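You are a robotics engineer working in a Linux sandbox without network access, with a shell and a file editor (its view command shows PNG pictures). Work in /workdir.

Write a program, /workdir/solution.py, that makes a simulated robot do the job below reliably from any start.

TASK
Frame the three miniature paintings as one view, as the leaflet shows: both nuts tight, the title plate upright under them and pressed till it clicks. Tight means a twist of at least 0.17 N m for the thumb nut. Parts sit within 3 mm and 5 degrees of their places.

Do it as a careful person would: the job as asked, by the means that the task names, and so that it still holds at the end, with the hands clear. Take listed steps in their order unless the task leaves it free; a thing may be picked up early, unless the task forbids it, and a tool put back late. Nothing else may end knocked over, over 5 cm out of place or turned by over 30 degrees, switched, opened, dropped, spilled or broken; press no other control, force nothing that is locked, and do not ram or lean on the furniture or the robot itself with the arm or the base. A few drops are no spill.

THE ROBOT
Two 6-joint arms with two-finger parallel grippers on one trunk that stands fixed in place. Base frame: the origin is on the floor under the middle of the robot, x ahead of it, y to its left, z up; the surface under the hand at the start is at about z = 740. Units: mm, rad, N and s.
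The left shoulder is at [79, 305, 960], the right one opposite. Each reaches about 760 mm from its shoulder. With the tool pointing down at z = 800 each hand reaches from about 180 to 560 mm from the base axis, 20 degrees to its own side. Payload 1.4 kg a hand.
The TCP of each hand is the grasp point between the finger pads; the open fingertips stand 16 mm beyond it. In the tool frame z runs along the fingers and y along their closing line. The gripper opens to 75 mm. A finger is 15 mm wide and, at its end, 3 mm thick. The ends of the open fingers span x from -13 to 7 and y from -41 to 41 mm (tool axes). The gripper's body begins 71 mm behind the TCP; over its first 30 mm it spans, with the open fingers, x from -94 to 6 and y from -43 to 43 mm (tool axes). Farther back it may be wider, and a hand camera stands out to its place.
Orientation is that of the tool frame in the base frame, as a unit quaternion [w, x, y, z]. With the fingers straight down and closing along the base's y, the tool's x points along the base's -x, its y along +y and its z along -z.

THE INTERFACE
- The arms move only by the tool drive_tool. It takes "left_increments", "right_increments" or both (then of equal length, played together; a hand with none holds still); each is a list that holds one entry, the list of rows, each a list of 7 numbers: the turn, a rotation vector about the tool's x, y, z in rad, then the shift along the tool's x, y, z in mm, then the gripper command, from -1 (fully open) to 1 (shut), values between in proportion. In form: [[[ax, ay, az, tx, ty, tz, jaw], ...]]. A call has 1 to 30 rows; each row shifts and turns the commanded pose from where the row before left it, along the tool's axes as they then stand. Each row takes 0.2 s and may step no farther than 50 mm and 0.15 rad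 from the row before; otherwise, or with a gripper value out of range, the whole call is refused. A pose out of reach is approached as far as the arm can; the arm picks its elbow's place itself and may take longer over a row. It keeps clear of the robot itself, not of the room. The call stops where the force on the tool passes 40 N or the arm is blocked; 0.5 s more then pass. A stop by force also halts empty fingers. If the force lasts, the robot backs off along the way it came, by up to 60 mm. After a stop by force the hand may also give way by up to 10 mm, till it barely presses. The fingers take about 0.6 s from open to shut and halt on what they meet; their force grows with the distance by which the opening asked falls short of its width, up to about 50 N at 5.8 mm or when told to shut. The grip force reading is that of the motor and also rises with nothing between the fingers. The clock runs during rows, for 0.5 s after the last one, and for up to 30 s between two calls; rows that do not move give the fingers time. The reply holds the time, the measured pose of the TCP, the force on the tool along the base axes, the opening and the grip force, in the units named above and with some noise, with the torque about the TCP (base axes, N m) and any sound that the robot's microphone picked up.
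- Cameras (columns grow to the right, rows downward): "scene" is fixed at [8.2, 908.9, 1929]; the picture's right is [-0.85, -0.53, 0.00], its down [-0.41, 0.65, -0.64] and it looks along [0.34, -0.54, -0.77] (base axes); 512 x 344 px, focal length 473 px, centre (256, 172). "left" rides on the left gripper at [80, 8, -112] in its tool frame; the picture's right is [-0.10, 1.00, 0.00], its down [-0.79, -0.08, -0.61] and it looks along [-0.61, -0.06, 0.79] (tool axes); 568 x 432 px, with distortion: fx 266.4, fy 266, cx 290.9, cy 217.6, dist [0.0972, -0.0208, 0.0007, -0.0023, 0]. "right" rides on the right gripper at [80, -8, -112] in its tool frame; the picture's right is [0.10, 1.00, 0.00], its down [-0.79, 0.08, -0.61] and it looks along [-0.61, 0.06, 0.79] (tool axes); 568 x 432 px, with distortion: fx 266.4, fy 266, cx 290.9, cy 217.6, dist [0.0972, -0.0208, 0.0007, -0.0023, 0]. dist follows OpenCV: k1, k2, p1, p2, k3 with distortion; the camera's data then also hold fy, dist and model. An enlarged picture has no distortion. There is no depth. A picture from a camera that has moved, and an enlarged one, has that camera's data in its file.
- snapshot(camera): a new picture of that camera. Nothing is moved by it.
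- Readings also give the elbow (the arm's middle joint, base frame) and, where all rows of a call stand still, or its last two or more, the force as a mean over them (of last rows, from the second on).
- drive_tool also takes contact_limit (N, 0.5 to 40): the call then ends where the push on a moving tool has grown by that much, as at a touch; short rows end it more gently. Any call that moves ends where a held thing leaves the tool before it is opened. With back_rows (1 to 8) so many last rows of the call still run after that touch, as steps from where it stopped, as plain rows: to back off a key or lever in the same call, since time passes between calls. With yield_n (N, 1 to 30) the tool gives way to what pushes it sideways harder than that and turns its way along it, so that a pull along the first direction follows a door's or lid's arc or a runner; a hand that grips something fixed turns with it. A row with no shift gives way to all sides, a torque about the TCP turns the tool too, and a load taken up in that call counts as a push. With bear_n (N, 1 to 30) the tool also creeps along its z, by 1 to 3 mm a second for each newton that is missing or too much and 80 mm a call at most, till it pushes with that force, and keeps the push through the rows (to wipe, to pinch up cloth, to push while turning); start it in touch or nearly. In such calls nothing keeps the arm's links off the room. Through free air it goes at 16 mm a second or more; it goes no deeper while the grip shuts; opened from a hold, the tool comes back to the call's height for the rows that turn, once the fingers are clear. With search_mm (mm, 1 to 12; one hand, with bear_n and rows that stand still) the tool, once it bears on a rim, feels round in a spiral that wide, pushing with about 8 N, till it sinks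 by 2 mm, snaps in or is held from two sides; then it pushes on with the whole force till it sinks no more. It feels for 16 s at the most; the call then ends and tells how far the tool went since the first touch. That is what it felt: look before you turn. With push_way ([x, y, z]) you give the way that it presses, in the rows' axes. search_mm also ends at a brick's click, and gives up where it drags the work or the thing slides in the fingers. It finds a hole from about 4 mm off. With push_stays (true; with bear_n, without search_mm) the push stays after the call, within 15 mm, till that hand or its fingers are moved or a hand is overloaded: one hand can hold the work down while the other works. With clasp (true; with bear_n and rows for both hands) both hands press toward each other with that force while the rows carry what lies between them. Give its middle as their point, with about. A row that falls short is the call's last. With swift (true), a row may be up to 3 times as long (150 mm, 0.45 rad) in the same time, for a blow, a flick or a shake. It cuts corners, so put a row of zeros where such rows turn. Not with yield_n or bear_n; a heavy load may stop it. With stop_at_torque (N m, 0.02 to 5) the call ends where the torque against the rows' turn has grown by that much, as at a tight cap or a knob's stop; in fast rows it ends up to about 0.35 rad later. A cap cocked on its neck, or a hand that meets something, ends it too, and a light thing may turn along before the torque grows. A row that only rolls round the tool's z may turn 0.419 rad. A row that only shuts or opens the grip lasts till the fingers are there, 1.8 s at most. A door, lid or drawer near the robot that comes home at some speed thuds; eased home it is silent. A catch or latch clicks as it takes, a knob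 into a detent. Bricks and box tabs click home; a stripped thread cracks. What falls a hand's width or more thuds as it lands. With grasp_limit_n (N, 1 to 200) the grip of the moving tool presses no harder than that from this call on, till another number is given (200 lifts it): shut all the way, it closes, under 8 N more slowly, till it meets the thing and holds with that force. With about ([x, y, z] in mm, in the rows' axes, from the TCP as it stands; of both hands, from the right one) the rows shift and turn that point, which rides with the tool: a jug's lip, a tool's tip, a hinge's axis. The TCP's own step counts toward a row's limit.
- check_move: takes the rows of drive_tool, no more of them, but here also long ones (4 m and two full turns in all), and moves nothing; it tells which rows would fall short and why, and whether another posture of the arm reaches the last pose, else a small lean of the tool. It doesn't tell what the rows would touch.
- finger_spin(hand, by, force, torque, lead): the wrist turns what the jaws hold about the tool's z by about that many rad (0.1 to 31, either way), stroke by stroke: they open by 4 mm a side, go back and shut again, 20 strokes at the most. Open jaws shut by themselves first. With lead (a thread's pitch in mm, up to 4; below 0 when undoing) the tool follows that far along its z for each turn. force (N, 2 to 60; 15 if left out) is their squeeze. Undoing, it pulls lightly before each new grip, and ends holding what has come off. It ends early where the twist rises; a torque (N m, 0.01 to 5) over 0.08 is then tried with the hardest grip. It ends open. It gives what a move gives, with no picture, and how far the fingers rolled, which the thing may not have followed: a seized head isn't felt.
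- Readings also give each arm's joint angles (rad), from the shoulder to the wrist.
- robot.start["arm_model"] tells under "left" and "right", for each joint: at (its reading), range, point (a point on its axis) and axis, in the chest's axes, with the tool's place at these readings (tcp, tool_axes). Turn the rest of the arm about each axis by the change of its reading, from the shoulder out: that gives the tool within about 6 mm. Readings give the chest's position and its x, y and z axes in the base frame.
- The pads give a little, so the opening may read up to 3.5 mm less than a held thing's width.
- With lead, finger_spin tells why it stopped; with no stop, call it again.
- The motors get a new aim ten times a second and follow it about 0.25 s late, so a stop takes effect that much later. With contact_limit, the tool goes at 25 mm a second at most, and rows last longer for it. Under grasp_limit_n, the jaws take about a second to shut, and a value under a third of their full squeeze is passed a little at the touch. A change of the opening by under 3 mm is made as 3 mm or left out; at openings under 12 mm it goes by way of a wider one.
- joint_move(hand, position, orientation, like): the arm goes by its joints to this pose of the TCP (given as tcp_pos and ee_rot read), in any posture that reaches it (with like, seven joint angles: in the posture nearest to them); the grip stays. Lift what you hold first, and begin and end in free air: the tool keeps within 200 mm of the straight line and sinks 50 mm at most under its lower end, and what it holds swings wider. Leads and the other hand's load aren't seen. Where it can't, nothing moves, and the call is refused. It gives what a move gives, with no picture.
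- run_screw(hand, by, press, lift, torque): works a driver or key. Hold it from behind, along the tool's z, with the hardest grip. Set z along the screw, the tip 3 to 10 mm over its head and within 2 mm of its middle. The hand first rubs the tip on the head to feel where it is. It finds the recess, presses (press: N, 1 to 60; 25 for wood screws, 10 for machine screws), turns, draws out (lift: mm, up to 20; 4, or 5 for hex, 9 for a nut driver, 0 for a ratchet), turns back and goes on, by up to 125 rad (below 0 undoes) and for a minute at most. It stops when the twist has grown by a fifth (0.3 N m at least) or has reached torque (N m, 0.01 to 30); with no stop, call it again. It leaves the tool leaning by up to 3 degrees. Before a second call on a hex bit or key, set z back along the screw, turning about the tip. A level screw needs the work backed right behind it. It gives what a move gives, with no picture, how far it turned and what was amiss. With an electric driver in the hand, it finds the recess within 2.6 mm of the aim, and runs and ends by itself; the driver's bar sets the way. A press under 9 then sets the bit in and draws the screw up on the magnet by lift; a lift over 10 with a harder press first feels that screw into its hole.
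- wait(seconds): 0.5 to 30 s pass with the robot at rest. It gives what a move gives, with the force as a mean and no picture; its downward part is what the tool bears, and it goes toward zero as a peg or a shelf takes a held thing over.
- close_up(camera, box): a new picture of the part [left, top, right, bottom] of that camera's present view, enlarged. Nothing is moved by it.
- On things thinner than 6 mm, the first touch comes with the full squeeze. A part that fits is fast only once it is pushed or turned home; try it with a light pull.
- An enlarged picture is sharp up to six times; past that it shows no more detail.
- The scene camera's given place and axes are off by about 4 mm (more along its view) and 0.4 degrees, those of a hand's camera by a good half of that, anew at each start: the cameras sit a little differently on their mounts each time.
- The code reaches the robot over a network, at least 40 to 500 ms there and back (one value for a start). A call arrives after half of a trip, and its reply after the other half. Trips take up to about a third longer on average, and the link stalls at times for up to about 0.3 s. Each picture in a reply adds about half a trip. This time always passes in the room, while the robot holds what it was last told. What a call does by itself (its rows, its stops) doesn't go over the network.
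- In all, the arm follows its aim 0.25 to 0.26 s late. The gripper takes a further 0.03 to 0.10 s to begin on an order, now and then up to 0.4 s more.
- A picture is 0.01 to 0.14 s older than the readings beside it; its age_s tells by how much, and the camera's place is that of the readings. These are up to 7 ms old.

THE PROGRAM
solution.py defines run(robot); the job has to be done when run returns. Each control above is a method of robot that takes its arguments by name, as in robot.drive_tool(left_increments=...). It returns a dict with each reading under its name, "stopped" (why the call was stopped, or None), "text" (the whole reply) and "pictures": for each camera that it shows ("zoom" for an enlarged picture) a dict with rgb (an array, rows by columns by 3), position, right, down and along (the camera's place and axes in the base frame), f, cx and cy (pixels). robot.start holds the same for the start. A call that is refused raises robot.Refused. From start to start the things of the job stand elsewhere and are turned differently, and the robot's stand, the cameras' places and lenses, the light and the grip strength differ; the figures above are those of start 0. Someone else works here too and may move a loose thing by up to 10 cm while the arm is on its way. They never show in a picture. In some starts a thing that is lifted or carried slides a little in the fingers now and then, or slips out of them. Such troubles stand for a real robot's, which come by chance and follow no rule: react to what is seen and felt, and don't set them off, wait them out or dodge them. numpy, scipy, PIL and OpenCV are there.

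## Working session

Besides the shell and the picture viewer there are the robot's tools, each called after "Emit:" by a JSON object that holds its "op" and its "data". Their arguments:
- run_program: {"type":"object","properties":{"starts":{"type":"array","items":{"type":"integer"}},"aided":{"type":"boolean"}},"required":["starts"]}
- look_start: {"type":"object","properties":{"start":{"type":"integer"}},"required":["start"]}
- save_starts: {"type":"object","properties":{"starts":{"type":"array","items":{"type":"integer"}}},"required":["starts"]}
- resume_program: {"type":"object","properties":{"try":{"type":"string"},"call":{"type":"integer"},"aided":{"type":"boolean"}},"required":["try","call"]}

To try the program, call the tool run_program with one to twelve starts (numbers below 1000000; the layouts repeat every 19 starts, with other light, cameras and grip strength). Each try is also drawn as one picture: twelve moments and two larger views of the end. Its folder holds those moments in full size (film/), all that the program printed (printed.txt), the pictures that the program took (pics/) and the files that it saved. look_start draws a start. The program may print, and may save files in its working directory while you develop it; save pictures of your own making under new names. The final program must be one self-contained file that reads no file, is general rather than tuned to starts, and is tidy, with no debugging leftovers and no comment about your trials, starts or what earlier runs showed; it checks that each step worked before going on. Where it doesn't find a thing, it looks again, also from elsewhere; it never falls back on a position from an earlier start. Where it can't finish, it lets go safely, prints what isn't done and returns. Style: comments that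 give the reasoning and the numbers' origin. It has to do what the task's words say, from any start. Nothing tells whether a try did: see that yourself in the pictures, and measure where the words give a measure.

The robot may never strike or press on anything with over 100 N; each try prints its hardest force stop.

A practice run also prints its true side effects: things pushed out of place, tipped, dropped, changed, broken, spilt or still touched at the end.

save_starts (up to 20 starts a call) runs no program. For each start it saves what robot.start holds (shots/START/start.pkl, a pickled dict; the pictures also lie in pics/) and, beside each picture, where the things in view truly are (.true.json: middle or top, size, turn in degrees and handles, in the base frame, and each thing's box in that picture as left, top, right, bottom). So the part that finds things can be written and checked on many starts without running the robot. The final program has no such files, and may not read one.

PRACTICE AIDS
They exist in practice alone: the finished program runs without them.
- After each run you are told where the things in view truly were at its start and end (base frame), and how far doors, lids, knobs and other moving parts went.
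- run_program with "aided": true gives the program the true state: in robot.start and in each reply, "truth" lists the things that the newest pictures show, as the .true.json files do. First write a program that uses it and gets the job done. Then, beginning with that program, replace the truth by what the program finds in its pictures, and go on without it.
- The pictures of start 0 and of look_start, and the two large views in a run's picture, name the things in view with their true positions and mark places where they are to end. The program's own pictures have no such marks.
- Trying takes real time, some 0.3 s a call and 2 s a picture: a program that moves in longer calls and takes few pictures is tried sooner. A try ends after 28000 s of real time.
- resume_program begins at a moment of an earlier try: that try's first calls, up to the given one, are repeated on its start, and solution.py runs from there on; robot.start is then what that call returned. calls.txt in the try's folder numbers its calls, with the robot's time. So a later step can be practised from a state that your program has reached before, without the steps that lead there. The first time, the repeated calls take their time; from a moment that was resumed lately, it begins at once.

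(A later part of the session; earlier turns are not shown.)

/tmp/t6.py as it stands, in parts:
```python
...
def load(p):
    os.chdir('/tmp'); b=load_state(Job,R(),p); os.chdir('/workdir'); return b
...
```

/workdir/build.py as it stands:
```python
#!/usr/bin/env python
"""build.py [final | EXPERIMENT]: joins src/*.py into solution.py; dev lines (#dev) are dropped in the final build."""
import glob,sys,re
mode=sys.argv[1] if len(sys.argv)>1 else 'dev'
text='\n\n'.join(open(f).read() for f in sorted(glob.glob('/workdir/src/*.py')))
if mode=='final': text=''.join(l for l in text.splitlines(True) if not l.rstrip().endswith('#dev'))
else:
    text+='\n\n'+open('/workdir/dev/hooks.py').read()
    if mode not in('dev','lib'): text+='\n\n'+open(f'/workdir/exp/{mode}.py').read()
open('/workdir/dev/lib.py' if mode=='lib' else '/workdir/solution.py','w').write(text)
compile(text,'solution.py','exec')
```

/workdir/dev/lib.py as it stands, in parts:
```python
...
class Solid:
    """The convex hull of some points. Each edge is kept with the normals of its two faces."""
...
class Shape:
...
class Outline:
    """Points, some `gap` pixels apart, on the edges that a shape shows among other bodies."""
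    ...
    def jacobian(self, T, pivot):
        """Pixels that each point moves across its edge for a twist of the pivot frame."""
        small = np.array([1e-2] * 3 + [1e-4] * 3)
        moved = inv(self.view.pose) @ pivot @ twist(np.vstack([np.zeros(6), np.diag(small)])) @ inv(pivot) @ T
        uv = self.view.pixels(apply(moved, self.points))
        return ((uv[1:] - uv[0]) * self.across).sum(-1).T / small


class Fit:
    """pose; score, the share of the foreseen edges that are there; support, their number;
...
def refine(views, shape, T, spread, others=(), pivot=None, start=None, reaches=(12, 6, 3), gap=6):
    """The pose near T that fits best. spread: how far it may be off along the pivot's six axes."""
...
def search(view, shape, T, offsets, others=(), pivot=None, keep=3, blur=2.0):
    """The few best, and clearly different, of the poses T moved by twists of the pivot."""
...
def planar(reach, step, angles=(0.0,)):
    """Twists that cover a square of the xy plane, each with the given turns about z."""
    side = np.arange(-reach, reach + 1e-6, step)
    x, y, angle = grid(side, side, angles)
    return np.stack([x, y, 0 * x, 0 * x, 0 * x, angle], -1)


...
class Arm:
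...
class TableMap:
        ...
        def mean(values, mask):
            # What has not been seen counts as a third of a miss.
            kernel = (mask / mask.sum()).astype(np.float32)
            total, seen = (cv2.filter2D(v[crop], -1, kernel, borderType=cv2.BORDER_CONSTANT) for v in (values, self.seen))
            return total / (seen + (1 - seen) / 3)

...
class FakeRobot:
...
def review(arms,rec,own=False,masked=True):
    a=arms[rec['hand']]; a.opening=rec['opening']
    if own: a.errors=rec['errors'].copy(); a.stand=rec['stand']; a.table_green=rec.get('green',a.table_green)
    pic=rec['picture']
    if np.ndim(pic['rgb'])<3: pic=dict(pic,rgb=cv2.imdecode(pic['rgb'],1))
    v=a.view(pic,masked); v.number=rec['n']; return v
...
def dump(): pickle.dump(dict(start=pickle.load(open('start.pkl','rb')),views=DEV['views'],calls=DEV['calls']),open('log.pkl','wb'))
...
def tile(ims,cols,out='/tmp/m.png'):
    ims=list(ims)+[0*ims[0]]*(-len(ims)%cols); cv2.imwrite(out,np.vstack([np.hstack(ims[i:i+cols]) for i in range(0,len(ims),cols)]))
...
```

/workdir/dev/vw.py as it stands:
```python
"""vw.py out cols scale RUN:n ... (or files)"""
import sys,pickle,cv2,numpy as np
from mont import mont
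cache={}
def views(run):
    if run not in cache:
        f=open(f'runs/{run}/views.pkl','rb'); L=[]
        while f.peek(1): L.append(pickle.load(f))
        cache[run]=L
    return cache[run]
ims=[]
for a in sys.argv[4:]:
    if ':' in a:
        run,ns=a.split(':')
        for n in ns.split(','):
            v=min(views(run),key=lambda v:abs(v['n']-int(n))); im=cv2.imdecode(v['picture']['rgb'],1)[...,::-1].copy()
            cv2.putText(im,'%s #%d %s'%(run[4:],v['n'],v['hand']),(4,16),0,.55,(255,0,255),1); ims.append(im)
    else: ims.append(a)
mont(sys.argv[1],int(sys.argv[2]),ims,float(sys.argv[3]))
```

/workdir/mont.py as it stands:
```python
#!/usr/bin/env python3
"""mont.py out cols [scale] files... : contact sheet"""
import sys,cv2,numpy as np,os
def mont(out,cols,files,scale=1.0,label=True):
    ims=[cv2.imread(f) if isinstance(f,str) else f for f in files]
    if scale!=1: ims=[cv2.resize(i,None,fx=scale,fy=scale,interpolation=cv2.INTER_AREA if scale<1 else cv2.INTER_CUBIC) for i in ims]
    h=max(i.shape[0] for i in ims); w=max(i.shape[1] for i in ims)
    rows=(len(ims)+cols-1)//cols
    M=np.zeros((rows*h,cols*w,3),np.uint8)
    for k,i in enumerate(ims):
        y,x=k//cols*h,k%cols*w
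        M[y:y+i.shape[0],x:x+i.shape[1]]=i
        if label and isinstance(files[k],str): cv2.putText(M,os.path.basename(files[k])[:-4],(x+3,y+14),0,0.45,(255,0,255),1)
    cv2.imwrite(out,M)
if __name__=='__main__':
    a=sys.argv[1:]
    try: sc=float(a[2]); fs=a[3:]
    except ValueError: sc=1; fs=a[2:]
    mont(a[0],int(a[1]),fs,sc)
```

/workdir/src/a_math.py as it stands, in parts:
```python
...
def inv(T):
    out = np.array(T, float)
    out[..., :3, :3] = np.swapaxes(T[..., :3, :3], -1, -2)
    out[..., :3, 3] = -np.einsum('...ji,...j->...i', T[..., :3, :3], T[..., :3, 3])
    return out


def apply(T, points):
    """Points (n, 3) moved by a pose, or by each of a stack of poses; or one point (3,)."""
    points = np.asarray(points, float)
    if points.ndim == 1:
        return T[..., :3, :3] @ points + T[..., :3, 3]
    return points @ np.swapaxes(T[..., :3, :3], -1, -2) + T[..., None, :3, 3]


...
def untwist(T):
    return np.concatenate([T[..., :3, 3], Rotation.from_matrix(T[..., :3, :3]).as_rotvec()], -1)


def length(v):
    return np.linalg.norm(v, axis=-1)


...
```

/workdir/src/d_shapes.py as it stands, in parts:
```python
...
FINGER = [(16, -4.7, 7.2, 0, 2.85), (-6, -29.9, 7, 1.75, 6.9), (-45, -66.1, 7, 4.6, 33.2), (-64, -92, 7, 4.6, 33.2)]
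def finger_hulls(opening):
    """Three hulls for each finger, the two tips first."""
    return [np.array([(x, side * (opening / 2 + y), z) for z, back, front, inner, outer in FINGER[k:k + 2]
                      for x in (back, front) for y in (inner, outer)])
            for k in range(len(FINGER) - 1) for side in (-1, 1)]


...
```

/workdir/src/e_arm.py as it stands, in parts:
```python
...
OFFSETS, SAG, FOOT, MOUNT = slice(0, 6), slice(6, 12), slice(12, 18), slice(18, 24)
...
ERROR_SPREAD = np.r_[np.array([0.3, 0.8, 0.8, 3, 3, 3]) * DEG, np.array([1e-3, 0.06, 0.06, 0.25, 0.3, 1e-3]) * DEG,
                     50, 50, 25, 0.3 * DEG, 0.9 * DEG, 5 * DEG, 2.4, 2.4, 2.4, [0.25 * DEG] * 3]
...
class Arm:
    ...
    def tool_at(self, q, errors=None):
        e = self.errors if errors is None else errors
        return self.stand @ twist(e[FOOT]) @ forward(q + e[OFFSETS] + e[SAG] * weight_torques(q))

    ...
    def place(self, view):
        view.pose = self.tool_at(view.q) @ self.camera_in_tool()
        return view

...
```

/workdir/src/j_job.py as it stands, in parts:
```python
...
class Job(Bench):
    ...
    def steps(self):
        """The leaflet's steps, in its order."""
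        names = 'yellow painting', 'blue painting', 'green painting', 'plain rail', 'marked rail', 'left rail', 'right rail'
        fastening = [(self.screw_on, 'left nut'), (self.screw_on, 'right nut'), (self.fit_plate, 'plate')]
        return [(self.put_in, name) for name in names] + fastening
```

```bash
cd /workdir && ./py dev/vw.py /tmp/m.png 3 0.95 $(for s in 1007 135 213 243 208 203; do ls runs/045_start$s/fits/*fingers.jpg | tail -1; done) && for s in 1007 135 213 243 208 203; do ls runs/045_start$s/fits/*fingers.jpg | tr '\n' ' '; echo; done
```

```text
runs/045_start1007/fits/014_fingers.jpg runs/045_start1007/fits/028_fingers.jpg 
runs/045_start135/fits/014_fingers.jpg runs/045_start135/fits/028_fingers.jpg 
runs/045_start213/fits/014_fingers.jpg runs/045_start213/fits/028_fingers.jpg 
runs/045_start243/fits/014_fingers.jpg runs/045_start243/fits/028_fingers.jpg 
runs/045_start208/fits/014_fingers.jpg runs/045_start208/fits/028_fingers.jpg 
runs/045_start203/fits/014_fingers.jpg runs/045_start203/fits/028_fingers.jpg 
```

View /tmp/m.png

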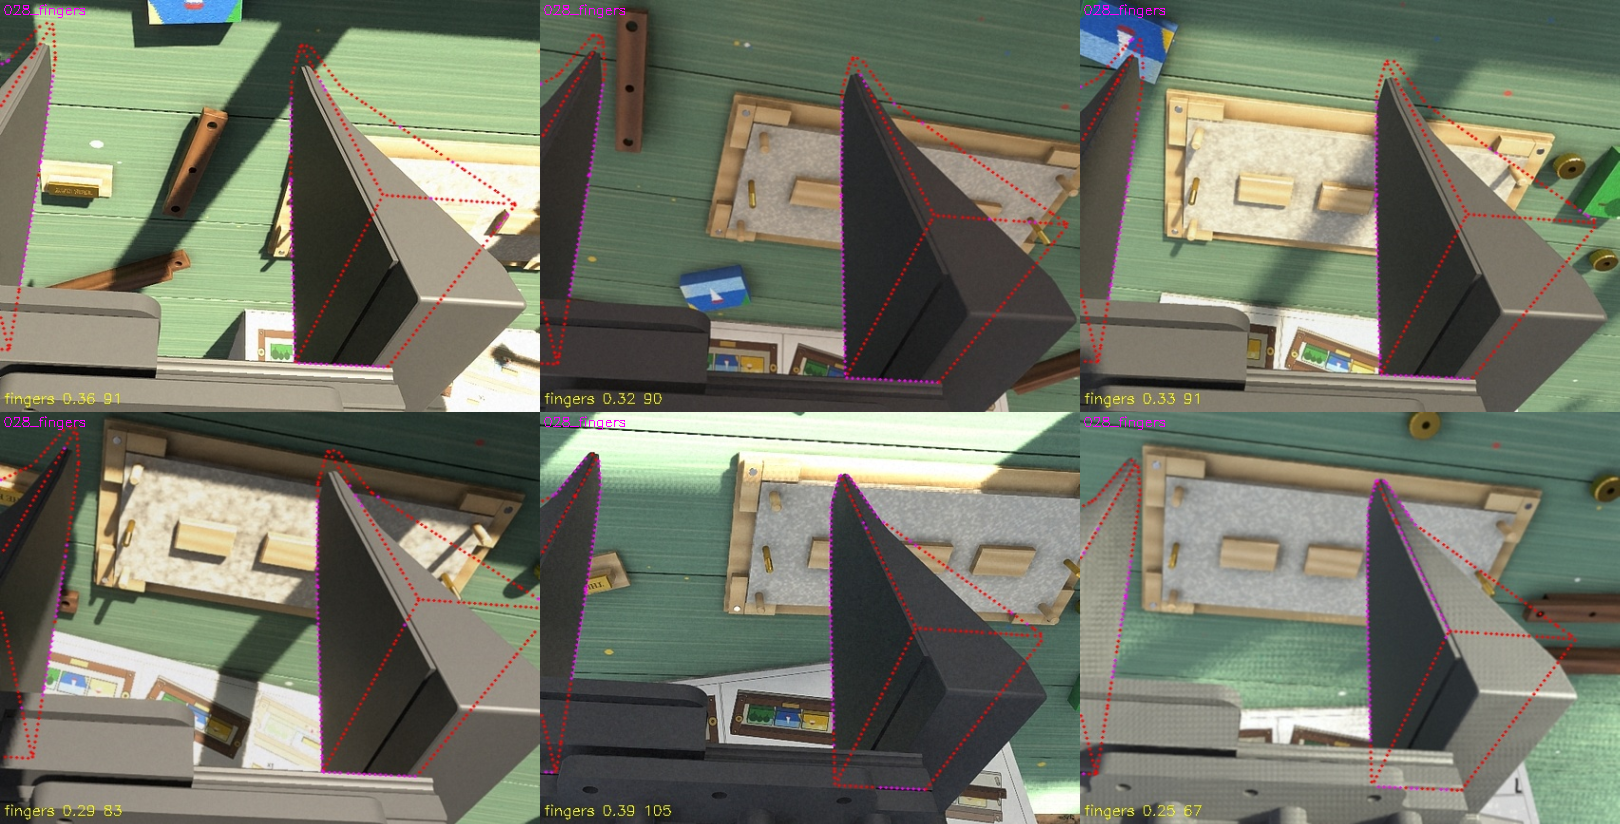

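```bash
cd /workdir && ./build.py lib && cat > dev/fing.py <<'EOF'
"collects the finger close-ups of all dev runs"
import glob,pickle,os,sys,re
from lib import *
def collect():
    out={}
    for d in sorted(glob.glob('/workdir/runs/0[34]*_start*')):
        if not os.path.exists(d+'/views.pkl') or not os.path.exists(d+'/start.pkl'): continue
        ns=[int(os.path.basename(f)[:3]) for f in sorted(glob.glob(d+'/fits/*fingers.jpg'))]
        if not ns: continue
        start=pickle.load(open(d+'/start.pkl','rb')); s=int(d.split('start')[-1])
        f=open(d+'/views.pkl','rb'); seen=set()
        while f.peek(1):
            v=pickle.load(f)
            if v['n']>40: break
            if v['n'] in ns and v['hand'] not in seen and v['picture']['f']>330:
                seen.add(v['hand'])
                st={k:x for k,x in start.items() if k!='truth'}; st['pictures']={v['hand']:start['pictures'][v['hand']]}
                out[s,v['hand']]=(st,v)
    return out
if __name__=='__main__':
    D=collect(); pickle.dump(D,open('/tmp/fingers.pkl','wb')); print(len(D))
EOF
./py dev/fing.py; nproc; sed -n 98,112p src/e_arm.py; grep -n "fit_fingers" src/*.py
```

```text
168
2
    def fit_fingers(self, view):
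        """Measures how the camera sits on the gripper from where the open fingers show."""
        fingers, tool = Shape([Solid(h, 'finger') for h in finger_hulls(view.opening)[:4]]), self.tool_at(view.q)
        fits = [refine([view], fingers, tool, ERROR_SPREAD[MOUNT], start=guess, reaches=(10, 6, 4, 3))
                for guess in search(view, fingers, tool, planar(9, 0.5), keep=2, blur=3)]
        fit = max(fits, key=lambda f: f.score, default=Fit(tool))
        show_fit(fit, 'fingers')  #dev
        if fit.score < 0.25:
            return False
        self.errors[MOUNT] = self.prior_mean[MOUNT] = untwist(inv(fit.pose) @ tool)
        known = np.linalg.inv(fit.info + self.prior_info[MOUNT, MOUNT]) + np.diag([0.4] * 3 + [0] * 3) ** 2
        self.prior_info[MOUNT, MOUNT] = np.linalg.inv(known)
        return True

    # ----- pictures
src/e_arm.py:98:    def fit_fingers(self, view):
src/i_bench.py:114:            if not arm.fit_fingers(arm.close_up(apply(arm.pose, np.concatenate(finger_hulls(75)[::3])), masked=False)):
src/i_bench.py:115:                arm.fit_fingers(arm.view(views[arm][1].picture, masked=False))
```

```bash
cd /workdir && cat > /tmp/f1.py <<'EOF'
import sys; sys.path.insert(0,'/workdir/dev')
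from lib import *
import lib
D=pickle.load(open('/tmp/fingers.pkl','rb'))
def load(key):
    st,rec=D[key]; a=Arm(FakeRobot(st),key[1]); v=review({key[1]:a},rec,masked=False); return a,v
if __name__=='__main__':
    ims=[]
    for key in [(1007,'right'),(1007,'left'),(208,'right'),(203,'left')]:
        a,v=load(key); print(key,a.mount[:3,3],v.f,v.opening)
        ims.append(cv2.resize(np.asarray(v.picture['rgb'])[...,::-1],None,fx=1.4,fy=1.4,interpolation=cv2.INTER_CUBIC))
    tile(ims,2)
    M=np.array([load(k)[0].mount[:3,3]*[1,1 if k[1]=='left' else -1,1] for k in D]); print(M.mean(0),M.std(0))
EOF
./py /tmp/f1.py
```

```text
(1007, 'right') [  78.94   -9.33 -112.1 ] 499.5 74.9
(1007, 'left') [  80.01    7.28 -112.73] 486.2 74.9
(208, 'right') [  80.5    -9.01 -111.97] 503.8 75.0
(203, 'left') [  79.47    7.32 -112.29] 483.8 75.0
[  79.51    7.79 -112.28] [0.7  0.71 0.32]
```

View /tmp/m.png

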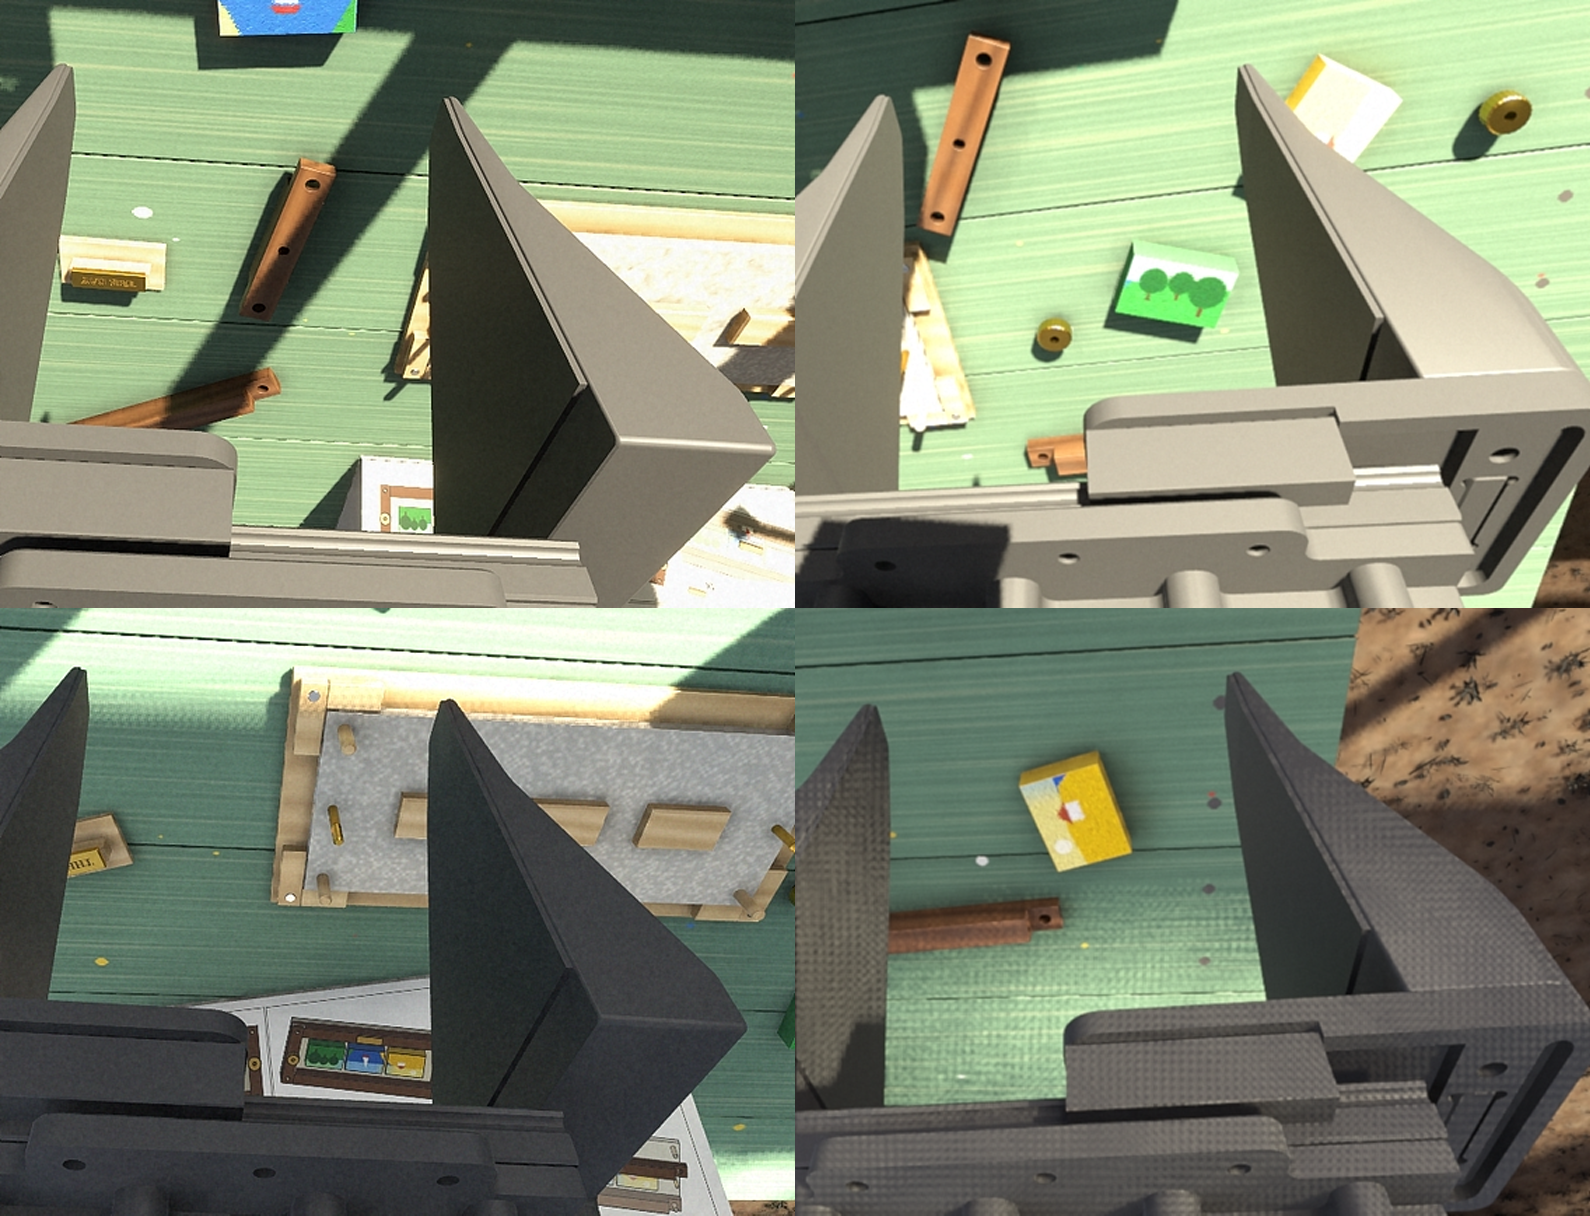

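```bash
cd /workdir && cat > /tmp/f2.py <<'EOF'
import sys; sys.path.insert(0,'/tmp')
from f1 import *
def shape(F,opening):
    lib.FINGER[:]=F
    s=Shape([Solid(h,'finger') for h in finger_hulls(opening)[:4]])
    z=s.edges[:,:2,2]
    s.edges=s.edges[(z[:,0]!=z[:,1])|(z[:,0]>0)]
    return s
def fit(F,a,v,keep=3):
    s=shape(F,v.opening); tool=a.tool_at(v.q)
    fits=[refine([v],s,tool,ERROR_SPREAD[MOUNT],start=g,reaches=(10,6,4,3)) for g in search(v,s,tool,planar(9,0.5),keep=keep,blur=3)]
    f=max(fits,key=lambda f:f.score,default=Fit(tool)); f.mount=untwist(inv(f.pose)@tool); return f
F0=list(FINGER)
def residuals(f,v):
    o=Outline(v,shape(lib.FINGER[:],v.opening),f.pose,(),6); place,st=o.steps(14)
    k=(st*np.exp(-(place/9)**2)).argmax(1); r=place[np.arange(len(k)),k]; s=st[np.arange(len(k)),k]
    P=o.points.copy(); side=np.sign(P[:,1]); P[:,1]=abs(P[:,1])-v.opening/2
    J=o.jacobian(f.pose,f.pose)[:,1]*side   # pixels per mm outward
    return np.c_[P,side,r/J,s,J]
if __name__=='__main__':
    F=eval(sys.argv[1]) if len(sys.argv)>1 else F0
    R=[];M=[];S=[]
    keys=list(D)[::int(sys.argv[2]) if len(sys.argv)>2 else 3]
    for key in keys:
        a,v=load(key); f=fit(F,a,v); M.append(f.mount*[1,1 if key[1]=='left' else -1,1,57,57,57]); S.append(f.score)
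        r=residuals(f,v); R.append(np.c_[r,np.full(len(r),key[1]=='left')])
    M=np.array(M); R=np.concatenate(R); print('mean',M.mean(0),'\nstd',M.std(0),'score',np.percentile(S,[0,5,25,50,75]))
    for name,m in (('inner',R[:,0]<-4.8),('outer',(R[:,0]>6)&(R[:,1]>np.interp(R[:,2],[-45,-6,16],[6,2.5,1.5]))),('ridge',(R[:,0]>6)&(R[:,1]<np.interp(R[:,2],[-45,-6,16],[6,2.5,1.5])))):
        for side in 1,-1:
          for left in 1,0:
            print(name,side,'LR'[1-left],' '.join('%d:%.2f(%.1f,%d)'%(z,np.median(r[:,4]),np.median(r[:,5]),len(r)) for z in range(14,-46,-6) for r in [R[m&(R[:,3]==side)&(R[:,7]==left)&(abs(R[:,2]-z)<3)]] if len(r)>5))
EOF
time ./py /tmp/f2.py
```

```text
mean [ 1.77  0.17  1.03  0.04  0.02 -0.  ] 
std [2.53 2.07 2.3  0.15 0.09 0.24] score [0.29 0.36 0.42 0.45 0.49]
inner 1 L 14:0.13(0.9,112) 8:-0.08(0.9,144) 2:-0.15(0.9,139) -4:0.01(0.9,143) -10:0.05(1.0,120) -16:0.03(0.9,132) -22:0.00(1.0,133) -28:-0.05(0.0,138) -34:-0.17(0.0,136) -40:-0.87(0.0,144)
inner 1 R 14:0.05(1.0,111) 8:-0.08(1.0,141) 2:-0.08(1.0,137) -4:0.16(1.0,141) -10:0.21(1.0,122) -16:0.11(1.0,131) -22:0.05(1.0,135) -28:-0.00(1.0,132) -34:-0.02(1.0,137) -40:-0.07(0.1,143)
inner -1 L 14:0.04(0.9,109) 8:-0.10(0.9,134) 2:-0.08(0.9,135) -4:0.13(0.9,140) -10:0.16(0.9,121) -16:0.10(0.8,126) -22:0.06(0.9,127) -28:0.02(1.0,131) -34:-0.02(1.0,134) -40:-0.06(0.0,136)
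inner -1 R 14:0.10(0.8,120) 8:-0.10(0.8,137) 2:-0.19(0.8,142) -4:-0.01(0.8,150) -10:0.04(0.8,127) -16:0.02(0.8,136) -22:-0.00(0.8,137) -28:-0.00(0.0,138) -34:-0.21(0.0,146) -40:-1.01(0.0,147)
outer 1 L 14:0.08(0.7,72) 8:0.09(0.7,61) 2:0.10(0.6,65) -4:0.08(0.6,84) -10:-2.31(0.6,131) -16:-4.05(0.6,128) -22:-1.44(0.2,145) -28:0.03(0.1,162) -34:-0.07(0.2,175) -40:-0.16(0.1,198)
outer 1 R 14:-0.07(0.8,78) 8:-0.10(0.9,70) 2:-0.11(0.8,70) -4:-0.12(0.9,88) -10:-2.65(0.9,125) -16:-4.23(0.9,135) -22:-0.33(0.4,146) -28:0.52(0.1,160) -34:0.15(0.2,171) -40:0.04(0.3,186)
outer -1 L 14:-0.09(0.8,76) 8:-0.08(0.7,71) 2:-0.08(0.7,69) -4:-0.15(0.8,88) -10:-1.97(0.8,86) -16:0.11(0.7,8)
outer -1 R 14:0.08(0.7,82) 8:0.08(0.7,68) 2:0.09(0.7,69) -4:0.09(0.7,81) -10:-1.60(0.7,90) -16:-3.25(0.7,13)
ridge 1 L 14:-0.42(0.6,78) 8:-0.52(0.6,58) 2:-0.80(0.7,61) -4:-0.87(0.5,74) -10:-0.90(0.7,69) -16:-1.00(0.7,78) -22:-1.02(0.8,89) -28:-0.83(0.8,91) -34:-0.31(0.7,98) -40:-0.04(0.6,115)
ridge 1 R 14:-0.30(0.7,80) 8:-0.67(1.0,59) 2:-1.01(0.9,74) -4:-1.09(0.8,72) -10:-1.17(0.8,73) -16:-1.21(0.7,83) -22:-1.28(0.6,91) -28:-1.34(0.7,97) -34:-1.30(0.7,104) -40:-1.30(0.6,116)
ridge -1 L 14:-0.22(0.6,62) 8:-0.03(0.6,67) 2:-0.93(0.5,61) -4:-1.02(0.4,71) -10:-1.08(0.4,74) -16:-1.18(0.4,80) -22:-1.23(0.4,83) -28:-1.01(0.4,75) -34:-0.35(0.4,54) -40:-0.28(0.4,18)
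ridge -1 R 14:-0.82(0.6,64) 8:-0.43(0.6,59) 2:-0.63(0.3,67) -4:-0.78(0.3,76) -10:-0.76(0.3,76) -16:-0.70(0.3,78) -22:-0.13(0.4,89) -28:-0.22(0.4,85) -34:-0.17(0.4,47) -40:0.33(0.4,24)
real	0m12.921s
user	0m11.139s
sys	0m1.056s
```

```bash
cd /workdir && ./py /tmp/f2.py "[(16, -4.7, 7.2, 0, 2.85), (-6, -29.9, 7, 1.75, 6.9), (-45, -66.1, 7, 4.6, 20), (-64, -92, 7, 4.6, 33.2)]" | grep -v ridge; grep -n "def apply" -A3 dev/lib.py | head -1; grep -n "FINGER" src/*.py | cut -c1-150
```

```text
mean [ 1.8   0.16  1.02 -0.07  0.07 -0.06] 
std [2.49 2.06 2.35 0.14 0.07 0.24] score [0.34 0.4  0.47 0.51 0.53]
inner 1 L 14:0.14(0.9,112) 8:-0.07(0.9,141) 2:-0.14(0.9,138) -4:0.00(0.9,144) -10:0.03(1.0,122) -16:0.00(0.9,132) -22:-0.02(1.0,134) -28:-0.04(0.0,138) -34:-0.22(0.0,135) -40:-0.93(0.0,145)
inner 1 R 14:0.07(1.0,111) 8:-0.06(1.0,141) 2:-0.07(1.0,138) -4:0.17(1.0,139) -10:0.20(1.0,122) -16:0.10(1.0,132) -22:0.03(1.0,134) -28:-0.02(1.0,135) -34:-0.06(1.0,134) -40:-0.10(0.0,145)
inner -1 L 14:0.03(0.9,110) 8:-0.10(0.9,136) 2:-0.08(0.9,135) -4:0.15(0.9,138) -10:0.18(0.8,122) -16:0.11(0.8,126) -22:0.07(0.9,128) -28:0.04(1.0,129) -34:0.00(1.0,136) -40:-0.04(0.0,137)
inner -1 R 14:0.09(0.8,120) 8:-0.10(0.8,136) 2:-0.18(0.8,145) -4:-0.01(0.8,150) -10:0.04(0.8,126) -16:0.03(0.8,136) -22:0.01(0.8,136) -28:0.00(0.0,141) -34:0.06(0.0,143) -40:-1.13(0.0,149)
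outer 1 L 14:0.07(0.7,74) 8:0.09(0.7,61) 2:0.09(0.7,67) -4:0.08(0.7,78) -10:-0.35(0.6,90) -16:-0.03(0.6,106) -22:0.42(0.7,109) -28:0.95(0.6,117) -34:1.42(0.8,130) -40:1.90(0.7,139)
outer 1 R 14:-0.06(0.8,77) 8:-0.09(0.9,68) 2:-0.12(0.8,71) -4:-0.15(0.9,85) -10:-0.64(0.9,98) -16:-0.38(0.9,98) -22:0.04(0.9,117) -28:0.50(0.9,124) -34:0.94(1.0,128) -40:1.38(1.0,146)
outer -1 L 14:-0.07(0.8,72) 8:-0.04(0.7,72) 2:-0.04(0.7,67) -4:-0.05(0.8,84) -10:-0.49(0.8,79) -16:-0.28(0.9,42)
outer -1 R 14:0.09(0.7,81) 8:0.10(0.7,67) 2:0.12(0.7,68) -4:0.14(0.7,77) -10:-0.27(0.8,85) -16:-0.07(0.7,40) -22:0.26(0.7,7)
50:def apply(T, points):
src/d_shapes.py:90:FINGER = [(16, -4.7, 7.2, 0, 2.85), (-6, -29.9, 7, 1.75, 6.9), (-45, -66.1, 7, 4.6, 33.2), (-64, -92, 7, 4.6, 33.2)]
src/d_shapes.py:95:    return [np.array([(x, side * (opening / 2 + y), z) for z, back, front, inner, outer in FINGER[k:k + 2]
src/d_shapes.py:97:            for k in range(len(FINGER) - 1) for side in (-1, 1)]
src/h_plan.py:6:    table, points = np.array(FINGER[::-1], float), []
src/h_plan.py:71:    tips = [(x, side * (grip.open / 2 + FINGER[0][4]), 16) for x in FINGER[0][1:3] for side in (-1, 1)]
src/h_plan.py:94:    tips = apply(G, [(x, 0, 16) for x in FINGER[0][1:3]])[..., 2].min(1)
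src/h_plan.py:255:    edges = np.array([[(row[k], sign * row[4], row[0]) for k in (1, 2) for sign in (-1, 1)] for row in FINGER[:2]])
src/j_job.py:550:        tips = np.array([(x, 0, 16) for x in FINGER[0][1:3]])
```

```bash
cd /workdir && cat > /tmp/f3.py <<'EOF'
import sys; sys.path.insert(0,'/tmp')
from f1 import *
SEEN=FINGER[:2]+[(-11,-34.5,7,2.1,7.9),(-40,-61.5,7,4.2,20)]
def hulls(opening,F): return [np.array([(x, side * (opening / 2 + y), z) for z, back, front, inner, outer in F[k:k + 2] for x in (back, front) for y in (inner, outer)]) for k in range(len(F) - 1) for side in (-1, 1)]
def shape(mode,opening):
    if mode=='old': return Shape([Solid(h,'finger') for h in finger_hulls(opening)[:4]])
    s=Shape([Solid(h,'finger') for h in hulls(opening,SEEN)])
    x,y,z=s.edges[:,:2].T
    keep=(z[0]!=z[1])
    if mode=='noridge': keep&=~((x>6)&(abs(y)<opening/2+4.5)).all(0)
    s.edges=s.edges[keep|(z.min(0)>0)]
    return s
def fit(mode,a,v,keep=2):
    s=shape(mode,v.opening); tool=a.tool_at(v.q)
    fits=[refine([v],s,tool,ERROR_SPREAD[MOUNT],start=g,reaches=(10,6,4,3)) for g in search(v,s,tool,planar(9,0.5),keep=keep,blur=3)]
    f=max(fits,key=lambda f:f.score,default=Fit(tool)); f.mount=untwist(inv(f.pose)@tool)
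    # where the fit puts the fingertips, seen from the camera
    f.tip=apply(inv(tool)@f.pose,(0,0,16))-[0,0,16]; return f
if __name__=='__main__':
    R={m:[] for m in('old','ridge','noridge')}
    for key in D:
        a,v=load(key)
        for m in R:
            f=fit(m,a,v); R[m].append(np.r_[f.mount[:3],f.tip,f.score])
    pickle.dump(R,open('/tmp/R.pkl','wb'))
    R={m:np.array(v) for m,v in R.items()}
    for m,r in R.items(): print(m,'mean',r[:,:3].mean(0),'std',r[:,:3].std(0),'score',np.percentile(r[:,6],[0,2,10,50]))
    for m in 'old','ridge':
        d=R[m][:,3:6]-R['noridge'][:,3:6]; print(m,'- noridge: median',np.median(d,0),'std',d.std(0),'n>2',(length(d)>2).sum(),'n>1',(length(d)>1).sum())
    for k,o,n in zip(D,R['old'],R['noridge']):
        if k[1]=='right' and k[0] in(1007,135,213,243,113,208,203,217,132,230,207,211): print(k,o[3:],n[3:])
EOF
time ./py /tmp/f3.py
```

```text
old mean [0.96 0.13 0.98] std [3.01 1.77 1.72] score [0.2  0.22 0.26 0.32]
ridge mean [1.41 0.09 1.38] std [2.5  1.75 2.33] score [0.39 0.43 0.49 0.61]
noridge mean [1.4  0.1  1.38] std [2.5  1.74 2.3 ] score [0.41 0.46 0.52 0.67]
old - noridge: median [-0.02  0.01 -0.08] std [1.69 0.35 2.07] n>2 32 n>1 59
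ridge - noridge: median [-0.01  0.   -0.  ] std [0.16 0.02 0.19] n>2 1 n>1 2
(113, 'right') [ 2.08  1.24 -2.57  0.27] [ 1.86  1.15 -3.43  0.61]
(132, 'right') [-2.45  3.2  -0.65  0.33] [-2.14  2.99  0.31  0.65]
(135, 'right') [ 1.79 -0.28 -2.24  0.32] [-6.25  2.43  1.52  0.5 ]
(203, 'right') [-4.43 -2.66  1.13  0.25] [-4.31 -2.58  1.65  0.41]
(207, 'right') [-2.31  2.08 -0.81  0.31] [-2.36  2.02 -0.92  0.58]
(208, 'right') [-2.13 -2.01  0.61  0.39] [-1.98 -1.98  1.13  0.8 ]
(211, 'right') [-1.49  0.26 -2.88  0.31] [-1.49  0.25 -2.94  0.68]
(213, 'right') [ 0.14 -0.95 -1.09  0.33] [-3.09 -1.11 -5.77  0.69]
(217, 'right') [-5.87 -4.08 -0.61  0.22] [-5.87 -4.09 -0.59  0.49]
(230, 'right') [-2.55 -2.89 -0.16  0.32] [-2.7  -2.96 -0.79  0.62]
(243, 'right') [7.47 3.65 0.38 0.29] [ 3.4   3.4  -5.44  0.56]
(1007, 'right') [ 4.62 -3.2   0.17  0.36] [ 0.61 -3.39 -5.35  0.67]
real	0m38.849s
user	0m38.100s
sys	0m2.398s
```

```bash
cd /workdir; ls; ls src bak exp dev; diff -r src bak/src_044; wc -l src/*
```

```text
bak
build.py
dev
exp
mem.log
mont.py
pics
py
runs
shots
solution.py
src
start0
v
bak:
solution_044.py
src_028
src_031
src_032pre
src_034
src_035post
src_037post
src_040
src_041
src_042
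src_043
src_044
todo_037.txt

dev:
__pycache__
base.py
bc.py
bd.py
bf.py
bm.py
bn.py
br.py
bs.py
c1.py
c3.py
cal011.pkl
cal012.pkl
data.py
fing.py
found.pkl
geom.py
geom2.py
hooks.py
layouts.pkl
lg.sh
lib.py
lib_old.py
lint.py
p1.py
p2.py
p3.py
p4.py
q1.py
resume.txt
s1.py
st.py
sub.py
todo.txt
util.py
v1.py
vis.py
vw.py

exp:
all.py
dither.py
drag.py
drop.py
feel.py
feel2.py
frame.py
nut.py
nut2.py
nut3.py
nut4.py
plate.py
probe.py
survey.py

src:
a_math.py
b_kin.py
c_vision.py
d_shapes.py
e_arm.py
f_table.py
g_things.py
h_plan.py
i_bench.py
j_job.py
k_run.py
diff -r src/d_shapes.py bak/src_044/d_shapes.py
53,54c53
< REST_FOOT = 4.3
< REST = Shape([box(0, 0, (70, 40), 0, REST_FOOT, 'wood', 0.5), box(0, 0, (54, 10.8), REST_FOOT, 16, 'wood', 0.5)])
---
> REST = Shape([box(0, 0, (70, 40), 0, 4.3, 'wood', 0.5), box(0, 0, (54, 10.8), 4.3, 16, 'wood', 0.5)])
diff -r src/j_job.py bak/src_044/j_job.py
57,69d56
<     @staticmethod
<     def feel_rest(arm, pose):
<         """Sets the open fingertips on the foot of the plate's rest. Returns how much higher that is than was thought:
<         so far from the board, sight and readings may be off by the plate's whole thickness."""
<         foot = shift(z=REST_FOOT - PLATE_GRIP.floor) @ pose
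<         arm.glide(shift(z=-5) @ foot, speed=4)
<         say('foot glide', apply(arm.pose, PAD[:3, 3]) - apply(foot, PAD[:3, 3]), force(arm))  #dev
<         arm.push(shift(z=arm.height(foot)) @ foot, 1.5)
<         say('foot push', apply(arm.pose, PAD[:3, 3]) - apply(foot, PAD[:3, 3]), force(arm))  #dev
<         rise = arm.height(foot)
<         arm.relax()
<         return rise if rise < 7 else 0  # else a finger stands on the plate
< 
78,82c65
<         if thing.shape is PLATE_ON_REST:
<             rise = shift(z=self.feel_rest(arm, thing.pose @ move.grasp))
<             thing.pose, pose = rise @ thing.pose, rise @ pose
<         else:
<             arm.glide(pose, speed=6)
---
>         arm.glide(pose, speed=6)
607c590
<         for _ in range(10):
---
>         for _ in range(7):
   111 src/a_math.py
    74 src/b_kin.py
   314 src/c_vision.py
   101 src/d_shapes.py
   253 src/e_arm.py
    97 src/f_table.py
   276 src/g_things.py
   376 src/h_plan.py
   260 src/i_bench.py
   632 src/j_job.py
    12 src/k_run.py
  2506 total
```

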